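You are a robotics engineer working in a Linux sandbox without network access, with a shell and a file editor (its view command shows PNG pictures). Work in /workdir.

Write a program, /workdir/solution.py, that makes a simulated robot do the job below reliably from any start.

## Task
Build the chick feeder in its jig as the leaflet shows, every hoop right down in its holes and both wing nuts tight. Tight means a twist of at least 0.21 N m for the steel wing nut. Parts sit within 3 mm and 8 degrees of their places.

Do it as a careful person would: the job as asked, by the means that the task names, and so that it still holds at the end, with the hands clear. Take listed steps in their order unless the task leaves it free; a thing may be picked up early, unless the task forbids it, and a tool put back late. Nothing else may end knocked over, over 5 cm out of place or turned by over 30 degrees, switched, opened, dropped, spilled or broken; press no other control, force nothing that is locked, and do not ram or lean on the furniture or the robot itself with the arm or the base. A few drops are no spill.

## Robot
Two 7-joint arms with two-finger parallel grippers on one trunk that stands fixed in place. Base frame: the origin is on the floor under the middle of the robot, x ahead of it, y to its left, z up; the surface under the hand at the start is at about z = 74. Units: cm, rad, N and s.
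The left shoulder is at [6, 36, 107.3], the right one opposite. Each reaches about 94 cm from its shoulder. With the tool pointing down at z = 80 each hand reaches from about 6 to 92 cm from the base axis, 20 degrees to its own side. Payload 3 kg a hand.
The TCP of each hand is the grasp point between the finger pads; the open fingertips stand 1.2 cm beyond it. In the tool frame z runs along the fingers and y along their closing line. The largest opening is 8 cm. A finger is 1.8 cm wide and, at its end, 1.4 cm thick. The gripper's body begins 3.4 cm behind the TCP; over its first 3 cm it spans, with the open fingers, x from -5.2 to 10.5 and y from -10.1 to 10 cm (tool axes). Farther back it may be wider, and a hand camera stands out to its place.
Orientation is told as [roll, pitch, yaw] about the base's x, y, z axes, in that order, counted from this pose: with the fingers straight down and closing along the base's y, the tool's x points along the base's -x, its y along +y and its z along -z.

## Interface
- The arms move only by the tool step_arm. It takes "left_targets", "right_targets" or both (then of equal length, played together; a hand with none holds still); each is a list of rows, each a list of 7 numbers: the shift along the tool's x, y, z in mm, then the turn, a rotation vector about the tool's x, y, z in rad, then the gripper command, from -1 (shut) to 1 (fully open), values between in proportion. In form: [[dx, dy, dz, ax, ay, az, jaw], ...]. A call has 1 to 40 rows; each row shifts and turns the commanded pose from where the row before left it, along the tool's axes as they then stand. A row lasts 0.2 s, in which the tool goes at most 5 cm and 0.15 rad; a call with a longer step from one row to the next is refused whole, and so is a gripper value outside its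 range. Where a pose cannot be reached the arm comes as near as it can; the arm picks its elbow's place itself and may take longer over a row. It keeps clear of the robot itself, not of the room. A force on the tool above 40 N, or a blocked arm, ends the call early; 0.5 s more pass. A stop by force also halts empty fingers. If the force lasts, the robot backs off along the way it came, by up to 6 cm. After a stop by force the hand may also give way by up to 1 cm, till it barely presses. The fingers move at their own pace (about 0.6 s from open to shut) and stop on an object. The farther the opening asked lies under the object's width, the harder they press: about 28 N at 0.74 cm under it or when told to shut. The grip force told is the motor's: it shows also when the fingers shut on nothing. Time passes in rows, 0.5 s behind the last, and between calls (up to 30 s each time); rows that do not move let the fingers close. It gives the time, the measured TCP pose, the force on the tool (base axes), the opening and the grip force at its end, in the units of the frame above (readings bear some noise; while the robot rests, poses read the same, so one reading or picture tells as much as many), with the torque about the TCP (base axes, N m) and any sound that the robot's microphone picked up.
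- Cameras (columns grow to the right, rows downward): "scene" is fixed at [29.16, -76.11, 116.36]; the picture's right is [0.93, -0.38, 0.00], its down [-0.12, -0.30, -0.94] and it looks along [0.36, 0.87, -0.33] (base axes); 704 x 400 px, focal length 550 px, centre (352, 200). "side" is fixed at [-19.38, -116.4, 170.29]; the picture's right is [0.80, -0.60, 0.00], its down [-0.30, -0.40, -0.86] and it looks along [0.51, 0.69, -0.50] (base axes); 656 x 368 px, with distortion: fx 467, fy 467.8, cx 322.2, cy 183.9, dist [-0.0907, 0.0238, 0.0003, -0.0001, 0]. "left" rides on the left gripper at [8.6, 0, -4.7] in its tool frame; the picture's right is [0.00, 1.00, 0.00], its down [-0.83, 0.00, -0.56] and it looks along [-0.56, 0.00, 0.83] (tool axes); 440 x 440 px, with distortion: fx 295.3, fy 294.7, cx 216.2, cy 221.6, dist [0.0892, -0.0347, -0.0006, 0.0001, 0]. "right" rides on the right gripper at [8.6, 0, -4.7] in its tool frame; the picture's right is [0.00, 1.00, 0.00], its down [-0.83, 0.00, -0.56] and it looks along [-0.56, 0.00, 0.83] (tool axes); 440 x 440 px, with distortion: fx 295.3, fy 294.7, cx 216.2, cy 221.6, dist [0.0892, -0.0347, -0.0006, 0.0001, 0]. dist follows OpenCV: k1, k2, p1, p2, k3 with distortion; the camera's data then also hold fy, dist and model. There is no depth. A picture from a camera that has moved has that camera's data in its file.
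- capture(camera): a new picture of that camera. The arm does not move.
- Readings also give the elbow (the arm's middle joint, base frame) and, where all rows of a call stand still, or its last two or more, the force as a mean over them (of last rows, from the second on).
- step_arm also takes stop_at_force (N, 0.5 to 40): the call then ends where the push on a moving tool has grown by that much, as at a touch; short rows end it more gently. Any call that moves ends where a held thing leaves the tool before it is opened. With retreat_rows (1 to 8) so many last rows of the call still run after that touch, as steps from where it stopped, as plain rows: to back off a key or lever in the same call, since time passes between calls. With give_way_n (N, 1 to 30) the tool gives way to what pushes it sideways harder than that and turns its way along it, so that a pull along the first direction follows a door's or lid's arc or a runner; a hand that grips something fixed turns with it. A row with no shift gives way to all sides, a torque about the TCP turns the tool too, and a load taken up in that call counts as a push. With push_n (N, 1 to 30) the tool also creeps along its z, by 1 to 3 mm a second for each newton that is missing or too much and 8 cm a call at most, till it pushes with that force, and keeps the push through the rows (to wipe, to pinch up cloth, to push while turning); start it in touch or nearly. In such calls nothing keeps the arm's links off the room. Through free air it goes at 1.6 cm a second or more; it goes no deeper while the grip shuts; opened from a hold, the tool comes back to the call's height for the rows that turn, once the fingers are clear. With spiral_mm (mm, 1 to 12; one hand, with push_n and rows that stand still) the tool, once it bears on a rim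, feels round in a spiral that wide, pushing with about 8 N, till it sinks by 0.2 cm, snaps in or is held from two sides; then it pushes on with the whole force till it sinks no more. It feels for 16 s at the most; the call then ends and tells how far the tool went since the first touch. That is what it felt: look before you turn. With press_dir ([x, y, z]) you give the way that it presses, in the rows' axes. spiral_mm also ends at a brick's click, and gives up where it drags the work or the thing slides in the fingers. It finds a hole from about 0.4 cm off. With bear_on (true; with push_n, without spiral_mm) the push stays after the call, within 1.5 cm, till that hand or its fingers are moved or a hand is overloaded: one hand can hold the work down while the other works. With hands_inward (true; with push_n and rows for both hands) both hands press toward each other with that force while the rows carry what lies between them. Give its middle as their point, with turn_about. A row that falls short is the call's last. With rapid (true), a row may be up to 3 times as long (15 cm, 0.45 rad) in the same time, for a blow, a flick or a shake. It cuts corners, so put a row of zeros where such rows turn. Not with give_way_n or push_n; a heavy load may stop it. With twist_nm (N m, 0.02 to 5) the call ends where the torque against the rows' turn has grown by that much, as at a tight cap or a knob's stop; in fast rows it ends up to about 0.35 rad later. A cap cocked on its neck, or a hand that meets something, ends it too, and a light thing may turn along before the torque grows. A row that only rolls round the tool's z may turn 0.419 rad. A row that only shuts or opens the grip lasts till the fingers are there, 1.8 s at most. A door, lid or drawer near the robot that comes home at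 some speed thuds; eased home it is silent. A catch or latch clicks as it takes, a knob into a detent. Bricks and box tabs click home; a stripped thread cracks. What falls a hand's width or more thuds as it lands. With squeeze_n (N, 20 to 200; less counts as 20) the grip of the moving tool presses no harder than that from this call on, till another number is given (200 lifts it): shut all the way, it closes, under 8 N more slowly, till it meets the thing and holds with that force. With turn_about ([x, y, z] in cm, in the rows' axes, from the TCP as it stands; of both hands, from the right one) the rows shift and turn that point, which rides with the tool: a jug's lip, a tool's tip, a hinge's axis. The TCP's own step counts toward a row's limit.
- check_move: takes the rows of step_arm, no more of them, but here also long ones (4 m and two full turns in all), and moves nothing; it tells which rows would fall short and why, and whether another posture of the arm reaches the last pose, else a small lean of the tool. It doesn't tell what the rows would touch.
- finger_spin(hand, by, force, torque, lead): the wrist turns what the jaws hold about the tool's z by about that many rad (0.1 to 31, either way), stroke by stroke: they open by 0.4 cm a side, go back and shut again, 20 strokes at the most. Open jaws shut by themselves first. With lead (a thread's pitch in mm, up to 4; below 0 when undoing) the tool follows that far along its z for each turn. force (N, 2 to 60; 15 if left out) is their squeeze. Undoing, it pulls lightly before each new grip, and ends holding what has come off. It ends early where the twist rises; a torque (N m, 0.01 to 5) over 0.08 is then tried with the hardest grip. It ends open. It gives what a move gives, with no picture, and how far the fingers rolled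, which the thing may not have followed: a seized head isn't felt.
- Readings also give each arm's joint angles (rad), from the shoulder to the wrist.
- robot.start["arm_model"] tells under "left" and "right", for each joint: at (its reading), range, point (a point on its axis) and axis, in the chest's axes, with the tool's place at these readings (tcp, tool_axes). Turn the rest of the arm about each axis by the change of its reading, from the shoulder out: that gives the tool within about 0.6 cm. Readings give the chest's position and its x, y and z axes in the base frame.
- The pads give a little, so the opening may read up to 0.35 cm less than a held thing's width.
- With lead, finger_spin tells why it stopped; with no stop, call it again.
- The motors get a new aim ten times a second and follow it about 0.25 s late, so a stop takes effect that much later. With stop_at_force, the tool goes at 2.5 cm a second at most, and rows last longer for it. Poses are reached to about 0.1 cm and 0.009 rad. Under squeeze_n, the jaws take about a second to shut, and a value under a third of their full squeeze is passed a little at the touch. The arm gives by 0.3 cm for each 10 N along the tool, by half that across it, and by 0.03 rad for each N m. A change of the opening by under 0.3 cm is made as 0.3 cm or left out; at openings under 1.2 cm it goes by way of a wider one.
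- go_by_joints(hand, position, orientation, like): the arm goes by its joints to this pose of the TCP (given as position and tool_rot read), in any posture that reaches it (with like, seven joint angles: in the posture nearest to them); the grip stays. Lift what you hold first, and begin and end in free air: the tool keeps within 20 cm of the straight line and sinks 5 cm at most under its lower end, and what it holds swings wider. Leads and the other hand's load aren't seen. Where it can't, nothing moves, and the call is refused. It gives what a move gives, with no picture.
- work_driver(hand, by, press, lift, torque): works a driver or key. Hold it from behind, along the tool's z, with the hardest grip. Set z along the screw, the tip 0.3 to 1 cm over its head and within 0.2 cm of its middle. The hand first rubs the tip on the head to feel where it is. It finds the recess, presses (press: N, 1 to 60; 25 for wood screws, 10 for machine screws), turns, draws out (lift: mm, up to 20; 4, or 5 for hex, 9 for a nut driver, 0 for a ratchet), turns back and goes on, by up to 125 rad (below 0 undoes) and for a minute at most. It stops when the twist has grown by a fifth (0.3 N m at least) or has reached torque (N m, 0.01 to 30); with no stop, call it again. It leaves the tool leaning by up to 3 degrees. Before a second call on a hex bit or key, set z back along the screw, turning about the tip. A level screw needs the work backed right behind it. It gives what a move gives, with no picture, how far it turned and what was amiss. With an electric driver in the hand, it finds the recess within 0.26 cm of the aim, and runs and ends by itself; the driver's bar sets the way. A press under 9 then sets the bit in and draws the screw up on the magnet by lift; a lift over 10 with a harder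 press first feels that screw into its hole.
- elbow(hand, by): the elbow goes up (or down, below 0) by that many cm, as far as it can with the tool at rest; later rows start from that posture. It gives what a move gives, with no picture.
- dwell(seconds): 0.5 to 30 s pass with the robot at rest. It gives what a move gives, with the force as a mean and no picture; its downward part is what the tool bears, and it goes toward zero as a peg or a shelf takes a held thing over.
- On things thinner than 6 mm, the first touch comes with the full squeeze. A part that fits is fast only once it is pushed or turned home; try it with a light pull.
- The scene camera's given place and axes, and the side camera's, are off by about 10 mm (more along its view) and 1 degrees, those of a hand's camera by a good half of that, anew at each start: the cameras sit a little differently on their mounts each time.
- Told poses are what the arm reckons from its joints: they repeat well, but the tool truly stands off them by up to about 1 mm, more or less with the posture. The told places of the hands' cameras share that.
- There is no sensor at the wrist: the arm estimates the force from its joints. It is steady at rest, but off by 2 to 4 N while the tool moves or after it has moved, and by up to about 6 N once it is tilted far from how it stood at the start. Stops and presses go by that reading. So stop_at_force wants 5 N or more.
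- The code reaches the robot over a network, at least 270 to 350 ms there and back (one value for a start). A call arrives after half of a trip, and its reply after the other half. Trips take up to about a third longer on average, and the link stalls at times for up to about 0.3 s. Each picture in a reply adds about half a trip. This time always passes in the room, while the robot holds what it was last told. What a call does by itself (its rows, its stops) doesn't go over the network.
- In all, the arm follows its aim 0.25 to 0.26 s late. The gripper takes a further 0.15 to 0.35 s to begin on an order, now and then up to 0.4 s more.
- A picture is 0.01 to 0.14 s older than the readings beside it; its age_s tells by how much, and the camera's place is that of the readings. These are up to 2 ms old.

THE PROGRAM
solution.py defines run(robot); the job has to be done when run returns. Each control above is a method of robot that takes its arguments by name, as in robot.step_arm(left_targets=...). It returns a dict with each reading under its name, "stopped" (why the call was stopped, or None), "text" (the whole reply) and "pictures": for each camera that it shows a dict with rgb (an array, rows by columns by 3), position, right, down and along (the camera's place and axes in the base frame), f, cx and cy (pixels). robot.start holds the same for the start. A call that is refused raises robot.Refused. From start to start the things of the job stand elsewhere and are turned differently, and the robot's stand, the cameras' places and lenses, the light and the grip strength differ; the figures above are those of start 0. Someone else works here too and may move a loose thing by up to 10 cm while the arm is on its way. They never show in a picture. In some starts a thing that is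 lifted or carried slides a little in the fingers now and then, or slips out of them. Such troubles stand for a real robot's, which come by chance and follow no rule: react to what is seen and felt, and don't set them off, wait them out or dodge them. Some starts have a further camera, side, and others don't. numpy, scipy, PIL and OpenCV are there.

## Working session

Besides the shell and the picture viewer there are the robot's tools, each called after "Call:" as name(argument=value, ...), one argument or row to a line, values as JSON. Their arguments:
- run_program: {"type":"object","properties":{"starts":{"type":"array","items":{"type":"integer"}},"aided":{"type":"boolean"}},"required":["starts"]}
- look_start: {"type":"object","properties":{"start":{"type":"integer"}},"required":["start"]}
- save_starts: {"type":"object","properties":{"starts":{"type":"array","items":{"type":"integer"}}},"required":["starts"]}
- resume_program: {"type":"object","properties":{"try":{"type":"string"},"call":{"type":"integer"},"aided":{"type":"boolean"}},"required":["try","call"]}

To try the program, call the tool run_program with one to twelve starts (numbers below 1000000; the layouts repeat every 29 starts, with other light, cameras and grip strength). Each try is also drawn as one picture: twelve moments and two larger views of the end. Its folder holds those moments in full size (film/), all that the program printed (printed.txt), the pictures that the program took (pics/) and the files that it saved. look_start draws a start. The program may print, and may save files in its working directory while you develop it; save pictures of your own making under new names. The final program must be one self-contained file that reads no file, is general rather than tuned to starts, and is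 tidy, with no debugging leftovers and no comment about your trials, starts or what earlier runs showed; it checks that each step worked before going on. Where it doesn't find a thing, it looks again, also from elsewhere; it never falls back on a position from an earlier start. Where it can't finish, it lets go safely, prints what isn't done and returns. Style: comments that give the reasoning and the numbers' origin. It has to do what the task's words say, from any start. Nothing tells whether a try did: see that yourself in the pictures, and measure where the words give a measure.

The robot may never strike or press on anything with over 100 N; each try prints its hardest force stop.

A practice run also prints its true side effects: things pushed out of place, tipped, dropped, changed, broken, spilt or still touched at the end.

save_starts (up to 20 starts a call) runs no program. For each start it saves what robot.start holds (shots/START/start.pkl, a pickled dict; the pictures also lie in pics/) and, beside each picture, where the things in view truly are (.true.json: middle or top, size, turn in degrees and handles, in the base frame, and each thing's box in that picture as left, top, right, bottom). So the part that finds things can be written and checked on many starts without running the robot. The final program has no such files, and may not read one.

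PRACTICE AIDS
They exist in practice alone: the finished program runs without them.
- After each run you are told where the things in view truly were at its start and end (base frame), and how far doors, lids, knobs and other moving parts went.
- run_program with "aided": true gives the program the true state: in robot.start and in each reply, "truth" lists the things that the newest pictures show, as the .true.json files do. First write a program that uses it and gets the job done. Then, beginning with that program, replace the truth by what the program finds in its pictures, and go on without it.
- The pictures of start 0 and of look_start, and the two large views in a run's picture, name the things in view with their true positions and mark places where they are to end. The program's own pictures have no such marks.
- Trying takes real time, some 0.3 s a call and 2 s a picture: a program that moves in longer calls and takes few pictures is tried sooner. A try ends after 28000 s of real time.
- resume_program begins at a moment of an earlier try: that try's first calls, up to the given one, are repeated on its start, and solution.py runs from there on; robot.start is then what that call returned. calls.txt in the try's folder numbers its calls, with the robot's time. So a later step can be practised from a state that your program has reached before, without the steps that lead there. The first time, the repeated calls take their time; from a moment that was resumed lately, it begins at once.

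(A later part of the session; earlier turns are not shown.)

```bash
cd /workdir && cat src/40_trough.py src/50_bench.py
```

```text
# ------------------------------------------------ calibrating on the trough

# The dark side of the two shut pads, in the tool frame.
SHUT_PADS = Outline(*(edge([0.9, y, -0.35], [0.9, y, 0.85], spacing=0.1) for y in (-0.821, 0.821)),
                    *(edge([0.9, -0.65, z], [0.9, 0.65, z], spacing=0.1) for z in (1.022, -0.488)))


def see_holes(view, trough):
    """Pairs (index, pixel) of the rim's holes that show near where a trough pose puts them."""
    found = []
    for i, place in enumerate(trough(HOLES)):
        if view.shows(view.project(place), 8):
            centre = dot_centre(view, place, HOLE_DIAMETER)
            if centre is not None:
                found.append((i, view.project(centre)))
    return found


def search_trough(view, rim_z):
    """Looks for the hole pattern anywhere in a picture; returns a rough pose and the holes seen."""
    dots = dark_dots(view, rim_z, HOLE_DIAMETER)
    if len(dots) < 13:
        return None, []
    tree, design, best = cKDTree(dots), np.c_[HOLES[:, :2], np.ones(16)], (13, None, None, None)
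    # Any two dots may be the end holes of a row.  The camera is not calibrated yet,
    # so the scale may be 10 % off, and an affine map takes up the skew.
    for a, b in np.argwhere(np.abs(norm(dots[:, None] - dots[None]) / (7 * HOLE_PITCH) - 1) < 0.1):
        along = (dots[b] - dots[a]) / (7 * HOLE_PITCH)
        places = dots[a] + (HOLES - HOLES[0])[:, :2] @ [along, np.cross(Z, along)]
        for reach in (0.7, 0.35, 0.25):
            gap, index = tree.query(places)
            near = gap < reach
            if near.sum() < 11:
                break
            affine = np.linalg.lstsq(design[near], dots[index[near]], rcond=None)[0]
            places = design @ affine
        else:
            score = np.sum(1 - gap[near])
            if score > best[0] and np.sum(near[:2]) and np.sum(near[-2:]):
                best = (score, affine, near, index)
    _, affine, near, index = best
    if affine is None:
        return None, []
    order = np.arange(16) if affine[0, 1] > 0 else np.arange(16)[::-1]
    seen = [(order[i], dot_centre(view, dots[index[i]], HOLE_DIAMETER)) for i in np.flatnonzero(near)]
    return flat(affine[2], bearing(affine[0]) % 180), [(i, view.project(c)) for i, c in seen if c is not None]


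def fit_mount(sightings, trough, pads=None):
    """Fits the trough's pose and the camera's mount to holes seen from several sides.

    pads: a picture, the pads' edge points in it and what match_edges found for them.
    """
    def errors(v):
        holes = flat(v[:3], v[3])(HOLES)
        out = [v[4:7] / 3, v[7:] / 0.06]   # a weak pull toward the told mount
        for view, seen in sightings:
            view.cam = view.told.nudged(v[4:])
            out.append((view.project(holes[[i for i, _ in seen]]) - [uv for _, uv in seen]).ravel())
        if pads:
            view, points, (index, pixels, normal, weight) = pads
            out.append(2 * weight * ((view.project(points[index]) - pixels) * normal).sum(1))
        return np.concatenate(out)

    fit = least_squares(errors, np.r_[trough.p, trough.yaw, np.zeros(6)], loss="soft_l1", f_scale=0.4, x_scale="jac")
    return flat(fit.x[:3], fit.x[3]), fit.x[4:], np.median(np.abs(errors(fit.x)[6:]))


def find_trough(hand):
    """A rough pose, from pictures taken ever farther from the middle of the bench."""
    for x, y in ((62, -7), (62, 8), (62, -22), (50, -7), (70, -7), (55, 22), (55, -36)):
        hand.follow(hand.swing(viewpoint(np.array([x, y, BENCH + RIM]), 33, 0, 15)))
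        trough, _ = search_trough(hand.look(), BENCH + RIM)
        if trough is not None:
            return trough
    raise Trouble("the trough was not found")


def calibrate(hand, trough):
    """Finds the hand camera's true mount, which may be 1.5 cm and a degree off the told one."""
    hand.jaw = 0.0
    shots = []
    # Turns tell where the camera sits, shifts how it is turned: along, distance, yaw, pitch.
    for along, distance, yaw, pitch in ((0, 24, -70, 10), (0, 21, 0, 15), (9, 22, 0, 12), (-9, 22, 0, 12),
                                        (0, 28, 25, 0), (0, 24, 80, 15), (0, 25, 140, 20)):
        hand.follow(hand.swing(viewpoint(trough([along, 0, 0]), distance, -hand.sign * yaw, pitch)))
        shots.append((hand.look(), hand.pose))
    found = [(view, *search_trough(view, trough.p[2])) for view, _ in shots]
    found = [(view, pose, seen) for view, pose, seen in found if seen]
    if len(found) < 3:
        raise Trouble("the trough's holes do not show well enough to calibrate on")
    trough, mount, _ = fit_mount([(view, seen) for view, _, seen in found], found[0][1])
    for reach in (7, 3):
        for view, _ in shots:
            view.cam = view.told.nudged(mount)
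        sightings = [(view, see_holes(view, trough)) for view, _ in shots]
        sightings = [(view, seen) for view, seen in sightings if seen]
        # The shut pads tie the camera to the true fingers, whatever the joints tell.
        view, tool = next((view, tool) for view, tool in shots[1:] if view in dict(sightings))
        pads = SHUT_PADS.placed(tool)
        trough, mount, error = fit_mount(sightings, trough, (view, pads.points, match_edges(view, pads, reach, anywhere=True)))
    if error > 0.5:
        raise Trouble("the camera's calibration does not fit")
    hand.trough, hand.mount = trough, mount
    # The colour cast differs between cameras: take the hues of the trough's floor and of the bench around the jig.
    around = patch(Pose([0, 0, -RIM]), 24, 16, 0.5)
    areas = patch(Pose([0, 0, FLOOR]), 11, 2, 0.5), around[np.abs(around[..., 1]) > 8][None]
    hand.hues = [np.median(np.vstack([view.sample(view.hue, trough(area))[view.shows(view.project(trough(area)))]
                                      for view, _ in shots]), axis=0) for area in areas]


def locate_trough(views, trough, blockers=()):
    """The trough's pose in close pictures, or None.  It has 2 mm of play in its jig."""
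    place = lambda v: flat(trough.p + v[:3], trough.yaw + v[3])
    pose, share = fit_outline(views, TROUGH.outline, place, np.array([0.2, 0.2, 0.03, 0.5]), (5, 3, 2, 1.5),
                              lambda pose: TROUGH.solids(pose) + list(blockers))
    return pose if share > 0.5 else None


# ------------------------------------------- the bench, and moving about over it

class Thing:
    def __init__(self, name, part, pose):
        self.name, self.part, self.pose = name, part, pose
        self.holder = None               # the rack or block that it stands in
        self.seat = None                 # its pose on the trough, once it is built in

    @property
    def middle(self):
        return self.pose(self.part.cloud.mean(0))

    @property
    def top(self):
        return self.pose(self.part.cloud)[:, 2].max()


class Bench:
    """What stands where, and the two hands that work among it."""

    def __init__(self, robot):
        self.robot = robot
        self.left, self.right = self.hands = Hand(robot, "left"), Hand(robot, "right")
        self.things, self.height = [], BENCH

    def add(self, name, part, pose):
        self.things.append(Thing(name, part, pose))
        return self.things[-1]

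    def other(self, hand):
        return self.left if hand is self.right else self.right

    def standing(self, without=()):
        return [t for t in self.things if t.pose is not None and t not in without
                and all(t is not hand.held for hand in self.hands)]

    def cloud(self, without=()):
        return np.vstack([np.zeros((0, 3))] + [t.pose(t.part.cloud) for t in self.standing(without)])

    def blockers(self, without=()):
        """Boxes that hide what lies behind them."""
        return [box for t in self.standing(without) for box in t.part.solids(t.pose)]

    def room(self, poses, opening, cloud, load=None):
        """The least room, beyond what it needs, around the hand and its load (part, hold) at some poses."""
        low, high, needed = hand_boxes(opening)
        corners, least = box_corners(low, high), 3.0
        for pose in poses:
            points = pose.inv()(cloud)
            near = (np.abs(points - [2, 0, -13]) < [14, 14, 18]).all(1)
            # The fingers work close to things on purpose, so a millimetre counts for more there;
            # and the bench's height is known so well that it only has to be cleared.
            least = min(least, ((box_gaps(points[near], low, high) - needed) * np.where(needed < 0.2, 4, 1)).min(),
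                        1 + (pose(corners)[..., 2].min(1) - self.height - needed).min() * 8)
            if load:
                part, hold = load
                bounds = part.cloud.min(0)[None], part.cloud.max(0)[None]
                least = min(least, box_gaps((pose @ hold).inv()(cloud), *bounds)[0] - 0.3)
        return least

    def travel(self, hand, goal, polite=True):
        """Takes a hand to a goal: up, across and down, no higher than it has to."""
        if polite:
            self.make_way(hand, goal)
            if hand.twisted and not hand.held:
                self.park(hand)
        cloud, load = self.cloud(), hand.held and (hand.held.part, hand.hold)
        opening = max(hand.jaw, hand.opening)
        # Where the ends themselves are cramped, the way need not be roomier than they are.
        wanted = min(1.0, self.room([hand.aim, goal], opening, cloud, load) - 0.05)
        best = (-np.inf, None)
        for back, rise in itertools.product((0, 6, 14), (0, 3, 7, 12, 18)):
            level = max(hand.aim.p[2], goal.p[2]) + rise
            ends = [Pose(at_height(end.p, level) - back * X * (end.p[0] > 62), end.R) for end in (hand.aim, goal)]
            if back == rise == 0 and self.room(hand.swing(goal), opening, cloud, load) > 2:
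                ends = [hand.aim, goal]
            legs = hand.line(ends[0]), hand.swing(ends[1], ends[0]), hand.line(goal, start=ends[1])
            path = sum(legs, [])
            halves = [hand.line(b, 2.0, a) for a, b in zip([hand.aim] + path, path)]
            merit = min(self.room(sum(halves, []), opening, cloud, load) - wanted,
                        min(map(hand.slack, path)) - min(1.0, hand.slack(goal), hand.slack(hand.aim)) + 0.3)
            if merit > best[0]:
                best = (merit, legs)
            if merit >= 0:
                break
        if best[0] < -0.5 - max(wanted, 0):
            raise Trouble(f"there is no free way for the {hand.side} hand")
        # The arm lags a quarter of a second: a row's rest at each corner keeps it from cutting across.
        path, start = [], hand.aim
        for leg in best[1]:
            if norm(leg[-1].p - start.p) + angle_between(leg[-1].R, start.R) > 1e-3:
                path += path[-1:] + leg
            start = leg[-1]
        return hand.follow(path or [goal])

    def parking(self, hand):
        return Pose([40, 42 * hand.sign, self.height + 30], down())

    def park(self, hand):
        if norm(hand.aim.p - self.parking(hand).p) > 1:
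            self.travel(hand, self.parking(hand), polite=False)
        if hand.twisted and not hand.held:
            hand.untwist()

    def make_way(self, hand, goal):
        """Sends the other hand off if it is near this one's way."""
        other = self.other(hand)
        way = np.linspace(hand.aim.p, goal.p, 12)
        beyond = (way[:, 1].max() - other.aim.p[1]) if hand is self.right else (other.aim.p[1] - way[:, 1].min())
        if not other.held and (beyond > -8 or norm((way - other.aim.p)[:, :2]).min() < 24):
            self.park(other)
```

```bash
cd /workdir && cat src/55_search.py src/90_run.py
```

```text
# ------------------------------------------------------ searching for things

CELL = 0.4                               # of the search grid
WORK_AREA = (30, 96), (-60, 52)          # what the arms reach of the bench


def sheet(half_x, half_y, z, step=1.0):
    return patch(Pose([0, 0, z]), half_x, half_y, step).reshape(-1, 3)


def fence(half_x, half_y, z, step=1.0):
    """Points along a rectangle's sides."""
    corners = np.array([[-1, -1, 1], [1, -1, 1], [1, 1, 1], [-1, 1, 1], [-1, -1, 1]]) * [half_x, half_y, z]
    return np.vstack([edge(a, b, spacing=step).points for a, b in zip(corners, corners[1:])])


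def up_the_leaflet(xs, heights):
    return np.array([[x, z * np.tan(np.radians(LEAFLET_LEAN)), z] for x in xs for z in heights])


# For each kind: its material, points that should show it, points that should not, and the yaws to try.
LOOKS = {
    "leaflet": ("paper", up_the_leaflet(np.linspace(-20.3, 20.3, 15), (0.8, 3)),
                np.vstack([up_the_leaflet(np.linspace(-20, 20, 15), [-0.8]),
                           up_the_leaflet((-22.5, -21.8, 21.8, 22.5), (0, 0.8, 3))]), np.arange(-130, -49, 2)),
    "rack": ("pine", sheet(12.6, 4.2, 1.8, 1.4), fence(13.8, 5.6, 1.8), np.arange(0, 180, 3)),
    "block": ("pine", sheet(3.3, 3.3, 2, 1.1), fence(4.9, 4.4, 2), np.arange(0, 180, 6)),
    "bar": ("red", sheet(11.6, 0.4, 1.2, 0.4)[::2], fence(13, 1.9, 1.2), np.arange(0, 180, 2)),
    "bracket": ("steel", np.vstack([sheet(2.4, 1.6, 0.2, 0.8) - 1.2 * X,
                                    [[UPRIGHT, y, z] for y in (-1.4, -0.5, 0.5, 1.4) for z in (2, 5, 8, 10.5)]]),
                np.vstack([[[2.5, y, 0.2] for y in np.linspace(-2, 2, 7)],
                           [[x, y, 0.2] for x in np.linspace(-2, 2, 6) for y in (-2.6, 2.6)],
                           [[UPRIGHT, y, z] for y in (-2.7, 2.7) for z in (5, 8, 10.5)]]), np.arange(0, 360, 6)),
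    "nut": ("steel", sheet(0.8, 0.4, 1, 0.4), fence(2.2, 1.8, 1, 0.8), np.arange(0, 180, 30)),
}


def covered(view, things, grow=3):
    """A mask of the pixels in which known things or the fingers show."""
    mask = np.zeros(view.bright.shape, np.uint8)
    for thing in things:
        solids = thing.part.boxes if thing.part.opaque else [(thing.part.cloud.min(0), thing.part.cloud.max(0))]
        for low, high in solids:
            points = thing.pose(np.vstack([cuboid(low, high, 1.5).points, box_corners(np.array([low]), np.array([high]))[0]]))
            seen = view.cam.inv()(points)
            points = points[np.abs(seen[:, :2]).max(1) < 1.3 * seen[:, 2]]   # as far out as the lens's model holds
            if len(points) > 2:
                cv2.fillConvexPoly(mask, cv2.convexHull(np.round(view.project(points)).astype(np.int32)), 1)
    mask = cv2.dilate(mask, np.ones((2 * grow + 1,) * 2))
    return (mask > 0) | ~view.shows(np.indices(mask.shape)[::-1].transpose(1, 2, 0), 1)


def candidates(views, kind, known, height, area=WORK_AREA, count=4):
    """The best few (score, flat pose) at which the pictures' colours look like a thing of some kind."""
    material, inside, outside, yaws = LOOKS[kind]
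    rim = int(np.abs(np.vstack([inside, outside])[:, :2]).max() * 1.1 / CELL) + 4
    xs, ys = (np.arange(low - rim * CELL, high + rim * CELL, CELL) for low, high in area)
    seen = [(~covered(view, known)).astype(np.float32) for view in views]
    images = [np.dstack([view.material(material) * clear, clear]) for view, clear in zip(views, seen)]
    maps = {}
    for z in set(np.r_[inside[:, 2], outside[:, 2]]):
        grid = np.stack(np.meshgrid(xs, ys, [height + z], indexing="ij"), -1)[:, :, 0]
        total = sum(view.sample(image, grid) for view, image in zip(views, images))
        # What no picture shows counts as rather not of that material.
        maps[z] = (total[..., 0] - 0.4 * np.maximum(1 - total[..., 1], 0)) / np.maximum(total[..., 1], 1)
    best = np.full((len(xs) - 2 * rim, len(ys) - 2 * rim), -np.inf, np.float32)
    best_yaw = np.zeros_like(best)
    for yaw in yaws:
        score = np.zeros_like(best)
        for points, weight in ((inside, 0.5 / len(inside)), (outside, -0.5 / len(outside))):
            cells = np.round(points @ turn(Z, yaw).T / CELL).astype(int) + rim
            for (i, j, _), z in zip(cells, points[:, 2]):
                score += weight * maps[z][i:i + len(best), j:j + best.shape[1]]
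        best_yaw[score > best] = yaw
        best = np.maximum(best, score)
    found = []
    for _ in range(count):
        i, j = np.unravel_index(best.argmax(), best.shape)
        found.append((float(best[i, j]), flat([xs[i + rim], ys[j + rim], height], best_yaw[i, j])))
        best[max(i - 5, 0):i + 6, max(j - 5, 0):j + 6] = -np.inf
    return found


def best_fit(views, outline, guesses, solids, blockers):
    """Of several rough poses (score, pose), the one that fits colours and edges best: (merit, pose)."""
    fits = []
    for score, guess in guesses:
        pose, share = fit_outline(views, outline, sliding(guess), np.array([0.5, 0.5, 4]), (7, 4, 2),
                                  lambda pose: solids(pose) + blockers)
        fits.append((min(score, 0.8) + share - 1 if score > 0.2 else -1, pose))
    return max(fits, key=lambda fit: fit[0])


def identify(bench, views, kind, area=WORK_AREA):
    """Adds to the bench the thing of some kind that shows best beside the known ones; returns it or None."""
    known, blockers = bench.standing(), bench.blockers()
    part, guesses = PARTS[kind], candidates(views, kind, known, bench.height, area, 8 if kind == "nut" else 3)
    outline = part.outline
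    if kind == "nut":
        # Too small for more than its place from afar.  Grey patches on the bench's far edge are less likely.
        score, pose = max(guesses, key=lambda guess: guess[0] - 0.3 * (norm(guess[1].p[:2]) > 88))
        return bench.add(kind, NUT_SPOT, pose) if score > 0.35 else None
    if kind == "leaflet":
        guesses = [(score, pose @ Pose([0, 0, 0], turn(X, -LEAFLET_LEAN))) for score, pose in guesses]
    elif kind == "bar":
        guesses = [(score, pose.shifted(BAR_HALF * Z)) for score, pose in guesses]
    elif kind == "block":                # nearly square, so its colours leave a quarter turn open
        guesses += [(score, pose.turned(Z, 90, pose.p)) for score, pose in guesses]
    elif kind == "bracket":              # its upright may mirror the wood, so the colours leave open at which end it is
        guesses += [(score, pose.turned(Z, 180, pose(-1.22 * X))) for score, pose in guesses]
    merit, pose = best_fit(views, outline, guesses, part.solids, blockers)
    if merit < -0.1:
        return None
    thing = bench.add(kind, part, pose)
    if kind in STOCK:
        take_stock(bench, views, thing)
    return thing


def take_stock(bench, views, holder):
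    """Adds the hoops that stand in a rack, or the partitions in a block."""
    kind, places = STOCK[holder.name]
    part = PARTS[kind]
    for place in places:
        blockers = bench.blockers()
        pose, share = fit_outline(views, part.outline, sliding(holder.pose @ place), np.array([0.1, 0.1, 0.5]), (4, 2),
                                  lambda pose: part.solids(pose) + blockers)
        if share > 0.45:
            bench.add(kind, part, pose).holder = holder


def overview(bench, hand, spots, distance=38):
    """Pictures of the bench around some spots (x, y, pitch), from high above all that stands on it."""
    views = []
    for x, y, pitch in spots:
        pose = viewpoint(np.array([x, y, bench.height]), distance, 0, pitch)
        while hand.slack(pose) < 1.5 and pose.p[0] > 30:
            pose = pose.shifted(-2 * X)
        hand.jaw = 8.0
        bench.travel(hand, pose)
        views.append(hand.look())
    return views


def close_looks(bench, hand, thing, target, count=2, nearest=15.0):
    """Pictures of a spot on a thing, from as near as there is room and from sides well apart."""
    cloud, blockers, options = bench.cloud(), bench.blockers([thing]), []
    for distance, yaw, pitch in itertools.product(nearest + np.array([0, 4, 8, 13]), range(-120, 121, 30), (-10, 5, 20, 35)):
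        pose = viewpoint(target, distance, yaw, pitch)
        eye = pose(CAMERA_AT)
        if hand.slack(pose) > 1.5 and pose.p[2] > target[2] + 3:
            options.append((distance + abs(yaw) / 30 + abs(pitch - 5) / 10, pose, (eye - target) / distance))
    around = target + [[0, 0, 0.5], [1.2, 0, 0], [-1.2, 0, 0], [0, 1.2, 0], [0, -1.2, 0]]
    around = around[[all(box_gaps(pose.inv()([point]), low[None], high[None])[0] > 0.4 for pose, low, high in blockers)
                     for point in around]]
    views, taken = [], []
    for _, pose, way in sorted(options, key=lambda option: option[0]):
        if (all(way @ other < np.cos(np.radians(32)) for other in taken) and not hidden(around, pose(CAMERA_AT), blockers).any()
                and bench.room([pose], 8, cloud) > 0.8):
            hand.jaw = 8.0
            bench.travel(hand, pose)
            views.append(hand.look())
            taken.append(way)
            if len(views) == count:
                break
    return views


def match_shape(views, pieces, material, rests, centre, reach, known, step=0.06):
    """Slides the silhouette of some convex pieces over close pictures, for each of some poses that they may rest in.

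    Returns (share, pose), the best first; the share of the silhouette that shows the material runs from -1 to 1.
    """
    middle = np.vstack(pieces).mean(0)
    size = 1.5 * norm(np.vstack(pieces) - middle).max()
    level = Pose(at_height(centre, np.mean([rest(middle)[2] for rest in rests])))
    grid, n = patch(level, reach + size, reach + size, step), int(size / step)
    maps = [view.sample(np.where(covered(view, known, 1), -0.1, view.material(material)).astype(np.float32), grid)
            for view in views]
    found = []
    for rest in rests:
        pose, total, area = rest.shifted(at_height(centre - rest(middle), 0)), 0, 0
        for view, seen in zip(views, maps):
            mask = np.zeros((2 * n + 1, 2 * n + 1), np.uint8)
            for piece in pieces:
                way = pose(piece) - view.cam.p
                cast = view.cam.p + way * ((level.p[2] - view.cam.p[2]) / way[:, 2:]) - level.p
                cv2.fillConvexPoly(mask, cv2.convexHull(np.int32(16 * (cast[:, 1::-1] / step + n))), 1, shift=4)
            total, area = total + cv2.matchTemplate(seen, mask.astype(np.float32), cv2.TM_CCORR), area + int(mask.sum())
        i, j = np.unravel_index(total.argmax(), total.shape)
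        found.append((total[i, j], total[i, j] / area, pose.shifted(grid[i + n, j + n] - level.p)))
    return [match[1:] for match in sorted(found, key=lambda match: -match[0])]


def survey(bench, wanted):
    """Looks over the whole bench for things of some kinds; a second time, nearer, for any still missing."""
    missing, views = list(wanted), []
    for distance, spots in ((38, ((48, 8, 22), (48, 33, 22), (74, 30, 26), (74, 6, 28), (76, 4, 4))),
                            (30, ((42, 2, 22), (42, 24, 22), (50, 46, 22), (66, 46, 22), (62, 26, 34),
                                  (80, 36, 22), (80, 18, 22), (78, 2, 26)))):
        for hand in bench.hands:
            views += overview(bench, hand, [(x, y * hand.sign, pitch) for x, y, pitch in spots], distance)
        # Large things first: what they hide is then left out of the search for the small ones.
        missing = [kind for kind in missing if identify(bench, views, kind) is None]
        if not missing:
            break
    return missing


def find_again(bench, thing):
    """Forgets where a thing was and looks for it: near there, else everywhere."""
    thing = thing.holder or thing
    bench.things = [t for t in bench.things if thing not in (t, t.holder)]
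    x, y = thing.pose.p[:2]
    hand = bench.left if y > 0 else bench.right
    views = overview(bench, hand, [(min(x, 78), y - 7, 26), (min(x, 78), y + 7, 10)], 34)
    if not identify(bench, views, thing.name, ((x - 14, x + 14), (y - 14, y + 14))) and survey(bench, [thing.name]):
        raise Trouble(f"the {thing.name} is not to be found")


# ------------------------------------------------------------------- the job

def prepare(bench):
    """Calibrates both cameras and finds every part."""
    trough = None
    for hand in bench.hands:
        hand.move(Pose(at_height(hand.aim.p, max(hand.aim.p[2], BENCH + 26)), hand.aim.R))
    for hand in (bench.right, bench.left):
        other = bench.other(hand)
        other.follow(other.swing(bench.parking(other)))
        calibrate(hand, trough or find_trough(hand))
        trough = hand.trough
    bench.height = (bench.left.trough.p[2] + bench.right.trough.p[2]) / 2 - RIM
    bench.trough = bench.add("trough", TROUGH, trough)
    bench.trough.seat = Pose([0, 0, 0])
    return survey(bench, ["leaflet", "rack", "block", "bar", "bracket", "bracket", "nut", "nut"])


PARTITION_SEATS = [either_way(flat([x, 0, FLOOR + PARTITION_HEIGHT], 90)) for x in (GUIDE, -GUIDE)]
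HOOP_SEATS = [either_way(flat([x, 0, HOOP_DROP - HANDLING["hoop"].entry], 90)) for x in HOLES[::-2, 0]]
BRACKET_SEATS = [[flat([STUD, 0, END_PLATE], 0)], [flat([-STUD, 0, END_PLATE], 180)]]
NUT_SEATS = [either_way(flat([x, 0, STUD_TOP - HANDLING["nut"].entry], 90)) for x in (STUD, -STUD)]
BAR_SEATS = [either_way(flat([0, 0, END_PLATE + SLOT_BOTTOM + PIN_RADIUS], 0))]
```

```bash
cd /workdir && cat src/60_handle.py
```

```text
# ------------------------------------------------- picking up and putting in

PAD = np.array([0, 0, 0.3])              # the middle of the pads, in the tool frame


def grip_at(point, yaw, pitch, cost=0.0, rest=Pose([0, 0, 0])):
    """A pair (cost, hold): a part's pose in the tool frame with the pads on one of its points.

    The point and the hand's angles are given in a level frame, in which the part has the pose `rest`.
    """
    R = down(yaw, pitch)
    return cost + abs(pitch) / 8, Pose(point - R @ PAD, R).inv() @ rest


def grips(points, yaws, pitches):
    return [grip_at(np.array(point), yaw, pitch) for point, yaw, pitch in itertools.product(points, yaws, pitches)]


def pad_height(pitch):
    """How low the pads' middle may go over a level: their corners, 0.9 cm out and on, keep 1.5 mm off it."""
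    return 0.15 + 0.9 * (np.cos(np.radians(pitch)) + abs(np.sin(np.radians(pitch))))


# Where to feel for a hole, around the place that the pictures give, in steps of the holes' play.
ALL_AROUND = [np.zeros(3)] * 2 + [0.09 * heading(60 * i) for i in range(6)] + [0.18 * heading(45 * i) for i in range(8)]
IN_LINE = [step * X + aside * Y for aside in (0, 0.08, -0.08) for step in (0, 0.11, -0.11, 0.22, -0.22, 0.33, -0.33)]


@dataclass
class Handling:
    grips: list
    opening: float                       # of the jaws as they come and go
    width: tuple                         # the least and most that the jaws read when shut on it
    entry: float = 0.0                   # height over its seat at which it first meets the trough
    watched: bool = False                # seen edge-on by its own hand, so the other one has to look too
    lead: tuple = (0, 0, 1.0)            # from where it comes to the entry, in its own axes
    grounded: bool = False               # so low that the fingertips have to touch the bench
    level_view: bool = False             # seen from the side alone while held, so only its height can be measured


NUT_PITCH = -25                          # at the studs: the box on the hand's back then clears the bracket
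HANDLING = {
    "partition": Handling(grips([[0, 0, -0.9]], (0, 180), (0, 8, -8, 16, -16)), 1.8, (0.04, 0.4), -FLOOR, True),
    # A hoop is taken at a bend: on its straight top it would swing between the pads.
    "hoop": Handling(grips([[x, 0, -0.55] for x in (-1.4, 1.4)], (0, 180), (0, 8, -8, 16, -16, 24, -24)),
                     1.4, (0.04, 0.55), 1.38, True),
    # The upright passes the trough's end wall by only 1 mm, so it comes down further out.
    "bracket": Handling(grips([[UPRIGHT, 0, SLOT_BOTTOM - 1]], (90, -90), (0, 10, -10, 20, -20)),
                        4.0, (0.04, 0.45), STUD_TOP - END_PLATE, lead=(0.6, 0, 3.0)),
    # By its wing tips, which leaves its whole face in the camera's view.
    "nut": Handling(grips([[0, 0, 1.55]], (90, -90), [NUT_PITCH]), 4.2, (2.6, 3.3), 0.95, level_view=True),
    # Off its middle, toward the camera's side, the bar's near end stays in the picture.
    "bar": Handling([grip_at(np.array([k * x, 0, pad_height(pitch) + 0.05 - BAR_HALF]), yaw, pitch, x / 3)
                     for yaw, k in ((0, -1), (180, 1)) for x in (4.5, 6, 7.5, 9) for pitch in (0, 8, -8)],
                    3.0, (1.3, 1.95), BRACKET_HEIGHT - SLOT_BOTTOM + 0.65),
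}


def want(value, enough, weight=1.0):
    """A cost that is nothing where a margin is enough and rises ever faster below."""
    return weight * max(enough - value, 0) ** 2


def effort(bench, hand, tool, opening, cloud):
    """How hard it is for a hand to come down to a pose; infinite if it cannot."""
    slack = min(hand.slack(tool), hand.slack(tool.shifted(7 * Z)))
    if slack < 0.7:
        return np.inf
    room = bench.room([tool.shifted(rise * Z) for rise in (0, 2, 5)], opening, cloud)
    # With its camera toward the robot, a hand turns least.
    return np.inf if room < 0 else want(slack, 4, 0.5) + want(room, 1, 3) + abs(wrap(hand.split(tool)[0])) / 150


def plan(bench, things, handling, targets, hands=None):
    """The easiest (cost, hand, thing, hold, index) that takes one of some things to one of some (cost, pose), or None."""
    cloud, starts, best = bench.cloud(), [], None
    for hand, thing, (cost, hold) in itertools.product(hands or bench.hands, things, handling.grips):
        tool = thing.pose @ hold.inv()
        cost += effort(bench, hand, tool, handling.opening, cloud) + norm(tool.p - SHOULDER[hand.side]) / 100
        if cost < np.inf:
            starts.append((cost, hand, thing, hold))
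    for cost, hand, thing, hold in sorted(starts, key=lambda start: start[0]):
        cloud = bench.cloud([thing])
        for index, (extra, target) in enumerate(targets):
            if best is None or cost + extra < best[0]:
                total = cost + extra + effort(bench, hand, target @ hold.inv(), handling.opening, cloud)
                if total < (best[0] if best else np.inf):
                    best = total, hand, thing, hold, index
    return best


def leaning(hoop, degrees):
    """A hoop's pose with the same tips, leaning by some angle."""
    return Pose(hoop(-HOOP_DROP * Z), turn(Z, hoop.yaw) @ turn(X, degrees)) @ Pose(HOOP_DROP * Z)


def refit(bench, thing, views):
    """A standing thing's pose in close pictures, near the one it is thought to have; or None."""
    blockers, guess = bench.blockers([thing]), thing.pose
    boxes = lambda pose: thing.part.solids(pose) + blockers
    if thing.name == "hoop":
        guess = max((leaning(guess, lean) for lean in np.arange(-14, 15, 2)),
                    key=lambda pose: support(views, HOOP.outline.placed(pose), blockers, 3)[0])
    # Hoops and partitions lean in their slots; a nut turns about its axis even when it lies.
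    lean, spin = {"hoop": (2, 0.01), "partition": (2, 0.01), "nut": (0.01, 6)}.get(thing.name, (0.01, 0.01))
    place = lambda v: sliding(guess)(v).nudged(np.radians([0, 0, 0, v[3], 0, v[4]])).shifted(v[5] * Z)
    pose, _ = fit_outline(views, thing.part.outline, place, np.array([0.3, 0.3, 2, lean, spin, 0.03]), (9, 5, 3, 2), boxes)
    # The newest picture that shows enough of it tells whether it is still there.
    seen = [support([view], thing.part.outline.placed(pose), boxes(pose)) for view in views[::-1]]
    share, count = next((found for found in seen if found[1] >= 15), seen[0])
    note(f"refit {thing.name} {share:.2f} {count} moved {np.round(pose.p - thing.pose.p, 2)} {angle_between(pose.R, thing.pose.R):.1f}")
    return pose if share > 0.5 and count >= 8 else None


def resight(bench, thing, views):
    pose = refit(bench, thing, views)
    if pose is None:
        raise Mishap(thing, "is not where it was")
    thing.pose = pose


def level_with(pose, like):
    """A pose's place and heading, but tilted like another."""
    return Pose(pose.p, turn(Z, wrap(pose.yaw - like.yaw)) @ like.R)


def pick(bench, hand, thing, hold, handling):
    """Looks at a thing once more, takes it and lifts it clear."""
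    hand.jaw, views = handling.opening, []
    tool = thing.pose @ hold.inv()
    above = tool.shifted((thing.top + 3.5 - tool.p[2]) * Z)
    # A picture from the side gives what one along the jaws' plane cannot.
    cloud = bench.cloud()
    sides = [above.shifted(3 * Z + k * 6 * above.R[:, 1]) for k in (-1, 1)] + [above.shifted(5 * Z)]
    aside = max(sides, key=lambda pose: min(hand.slack(pose), bench.room([pose], hand.jaw, cloud), 1.5))
    for pose in (aside, above):
        bench.travel(hand, pose)
        views.append(hand.look())
    resight(bench, thing, views)
    upright = leaning(thing.pose, 0) if thing.name == "hoop" else level_with(thing.pose, tool @ hold)
    tool = upright @ hold.inv()
    # The jaws come down where it is; if it leans, they then push it upright.
    around = tool.shifted(at_height((thing.pose @ hold.inv())(PAD) - tool(PAD), 0) * (thing.name == "hoop"))
    if (hand.move(around.shifted((above.p[2] - around.p[2]) * Z)) or hand.move(around.shifted(0.5 * Z), 0.5, stop_at_force=10)
            or hand.settle(tool)):
        hand.move(above)
        raise Mishap(thing, "could not be reached without touching something")
    try:
        if norm(around.p - tool.p) < 0.4:
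            resight(bench, thing, views + [hand.look()])
        else:
            thing.pose = upright
        if handling.grounded:
            hand.press(tool.shifted(-0.4 * Z), 5)
            note(f"ground {hand.pose.p[2] - tool.p[2]:.2f} {hand.force}")
        hand.grip(0)
        note(f"grip {hand.opening}")
        if not handling.width[0] < hand.opening < handling.width[1]:
            raise Mishap(thing, "was not between the jaws")
    except Mishap:
        hand.grip(handling.opening)
        hand.move(above)
        raise
    # The pads centre and square it; along them it stays where it stood.
    off = hand.pose.inv()(thing.pose(hold.inv()(PAD))) - PAD
    hand.held, hand.hold = thing, hold.shifted(off * [1, 0, 1])
    hand.move(hand.aim.shifted(2 * Z), 0.4)


def let_go(bench, hand, opening):
    """Opens the jaws, at first only a little so that they do not fling the thing over, and leaves upward."""
    thing, hand.held = hand.held, None
    thing.pose = hand.pose @ hand.hold
    hand.grip(hand.opening + 0.5)
    hand.grip(opening)
    hand.move(hand.aim.shifted((thing.top + 3 - hand.aim.p[2]) * Z), 0.6)


def set_down(bench, hand, target, opening):
    """Puts the held thing on the bench."""
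    tool = target.shifted((hand.trough.p[2] - RIM - bench.height) * Z) @ hand.hold.inv()
    bench.travel(hand, tool.shifted(2.5 * Z))
    hand.move(tool.shifted(1.0 * Z))
    hand.press(tool, 6, 0.15)            # it lands early if it has slid down between the pads
    let_go(bench, hand, opening)


def watch_from(bench, hand, target):
    """Brings the other hand to where it sees what this one holds from the side."""
    other, cloud = bench.other(hand), bench.cloud()
    poses = [viewpoint(target, distance, -other.sign * yaw, pitch) for distance in (24, 28)
             for yaw, pitch in ((52, -26), (40, -24), (62, -20), (45, -14))]
    blockers = bench.blockers([bench.trough])
    usable = [pose for pose in poses if other.slack(pose) > 2 and bench.room([pose], 8, cloud) > 1]
    if not usable:
        return None
    pose = min(usable, key=lambda pose: hidden(target + sheet(3, 2, 3), pose(CAMERA_AT), blockers).mean().round(1))
    if norm(pose.p - other.aim.p) > 2:
        other.jaw = 8.0
        bench.travel(other, pose, polite=False)
    return other


def follow_trough(bench, hand, view, blockers):
    """Corrects this arm's idea of the trough, and of all that is built into it."""
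    trough = locate_trough([view], hand.trough, blockers)
    if trough is not None:
        note(f"trough {hand.side} {np.round(trough.p - hand.trough.p, 2)} {trough.yaw - hand.trough.yaw:.2f}")
        hand.trough = trough
    for thing in bench.things:
        if thing.seat is not None:
            thing.pose = hand.trough @ thing.seat


def measure_hold(bench, hand, watcher, level_view):
    """Finds from pictures how the held thing now sits in the jaws, and where the trough is."""
    part, views = hand.held.part, [hand.look()]
    own = hand.solids()
    around = bench.blockers([bench.trough]) + own + part.solids(hand.pose @ hand.hold)
    if watcher:
        views.append(watcher.look())
        follow_trough(bench, watcher, views[1], around)
    follow_trough(bench, hand, views[0], around)
    if watcher:
        # Both see the same trough, which takes out the difference between the two arms' reckoning.
        views[1].cam = hand.trough @ watcher.trough.inv() @ views[1].cam
    blockers = bench.blockers() + own
    boxes = lambda pose: part.solids(pose) + blockers

    def slid(hold, x, y, drop, roll, pitch, yaw):
        R = Rotation.from_rotvec([roll, pitch, yaw], degrees=True).as_matrix()
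        return (hand.pose @ Pose(PAD + [x, y, 0] - R @ PAD, R) @ hold).shifted(-drop * Z)

    def shown(pose, reach=1):
        return np.mean([support([view], part.outline.placed(pose), boxes(pose), reach)[0] for view in views])

    def fit(guess, reaches):
        hold = hand.pose.inv() @ guess
        pose, _ = fit_outline(views, part.outline, lambda v: slid(hold, *v), np.array(spread), reaches, boxes)
        # Of two that fit alike, the one that has moved less is the likelier.
        return shown(pose) - 0.05 * norm(pose(part.cloud) - guesses[0](part.cloud)).mean(), pose

    # It may have slid down between the pads, or swung about them.
    spread, swings = ([0.2, 0.02, 0.2, 0.5, 3, 0.3], (0, -3, 3, -7, 7, -12, 12))
    if level_view:
        spread, swings = [1e-3, 0.02, 0.2, 0.5, 1e-2, 1e-2], [0]
    guesses = [slid(hand.hold, 0, 0, drop, 0, swing, 0) for drop in (0, -0.3, 0.3, 0.6, 0.9, 1.2, 1.5) for swing in swings]
    likeliest = sorted(guesses, key=lambda pose: -shown(pose, 3))[:3]
    share, pose = max([fit(guesses[0], (6, 4, 2, 1.5))] + [fit(guess, (4, 3, 2, 1.5)) for guess in likeliest],
                      key=lambda found: found[0])
    change = guesses[0].inv() @ pose
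    note(f"hold {hand.held.name} {share:.2f} {np.round(change.p, 2)} {np.round(Rotation.from_matrix(change.R).as_rotvec(degrees=True), 1)}")
    if share > 0.4:
        hand.hold = hand.pose.inv() @ pose


def insert(bench, hand, seat, handling):
    """Puts the held thing into its seat on the trough, lets go and leaves upward."""
    thing = hand.held
    tool = lambda rise, aside=np.zeros(3): hand.trough @ seat.shifted(rise * Z + aside) @ hand.hold.inv()
    hover, lead = handling.entry + 0.4, seat.R @ handling.lead
    bench.travel(hand, tool(hover, lead))
    watcher = watch_from(bench, hand, hand.trough(seat.p) - 1.5 * Z) if handling.watched else None
    measure_hold(bench, hand, watcher, handling.level_view)
    hand.move(tool(hover + 0.5, lead * [1, 1, 0]))
    for aside in IN_LINE if handling.level_view else ALL_AROUND:
        for _ in range(3):
            before = tool(hover)
            measure_hold(bench, hand, watcher, handling.level_view)
            hand.settle(tool(hover, aside))
            if norm(tool(hover).p - before.p) < 0.4:
                break
        stopped = hand.press(tool(handling.entry - 0.45, aside), 6)
        left = hand.pose.p[2] - tool(0).p[2]
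        note(f"probe {aside} {bool(stopped)} {handling.entry - left:.2f} F {hand.force}")
        if left < handling.entry - 0.2:
            stopped = hand.press(tool(-0.25), 8, 0.15)
            left = hand.pose.p[2] - tool(0).p[2]
            note(f"home {bool(stopped)} {left:.2f} F {hand.force}")
            if left < 0.4:
                break
        hand.move(hand.aim.shifted((tool(hover + 0.3).p[2] - hand.aim.p[2]) * Z), 0.4)
    else:
        raise Trouble(f"the {thing.name} would not go into its place")
    if thing.name == "hoop":
        # In the middle of its holes a hoop falls over by 7.5 degrees; against their wall, 1 mm off, it stands.
        hand.move(hand.aim.shifted(0.4 * Z), 0.3)
        hand.move(tool(0, 0.12 * X), 0.25)
    let_go(bench, hand, min(handling.opening, 1.1) if thing.name == "hoop" else handling.opening)
    thing.holder, thing.seat, thing.pose = None, seat, hand.trough @ seat


def either_way(pose):
    return [pose, pose.turned(Z, 180, pose.p)]


def loose(bench, kind, suits=lambda thing: True):
    """The things of a kind that are not built in yet, from left to right.  If none is known, one is looked for."""
    for _ in range(2):
        things = [t for t in bench.things if t.name == kind and t.seat is None and suits(t)]
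        if things:
            return sorted(things, key=lambda t: -t.pose.p[1])
        survey(bench, [kind])
    raise Trouble(f"there is no {kind} left to be seen")


def persist(bench, step, tries=8):
    """Does a step; after a mishap it finds the thing anew and starts the step over."""
    for _ in range(tries):
        mark(bench, "step")
        try:
            return step()
        except Mishap as mishap:
            print(f"{mishap}: looking again")
            note(f"MISHAP {mishap}")
            find_again(bench, mishap.thing)
    raise Trouble(f"a step went wrong {tries} times")


def build_in(bench, kind, seats):
    """Puts a thing of some kind into one of some equally good seats."""
    # Hoops go from left to right on the bench as on the trough, so each arm works on its own side.
    things, handling = loose(bench, kind)[:1 if kind == "hoop" else None], HANDLING[kind]
    choice = plan(bench, things, handling, [(0, bench.trough.pose @ seat) for seat in seats])
    if choice is None:
        raise Trouble(f"no hand can get at the {kind}")
    cost, hand, thing, hold, index = choice
    note(f"plan {kind} {hand.side} {cost:.1f} {np.round(thing.pose.p, 1)} pitch {angle_between((thing.pose @ hold.inv()).R, down(hand.split(thing.pose @ hold.inv())[0])):.0f} yaw {hand.split(thing.pose @ hold.inv())[0]:.0f}")
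    pick(bench, hand, thing, hold, handling)
    insert(bench, hand, seats[index], handling)
```

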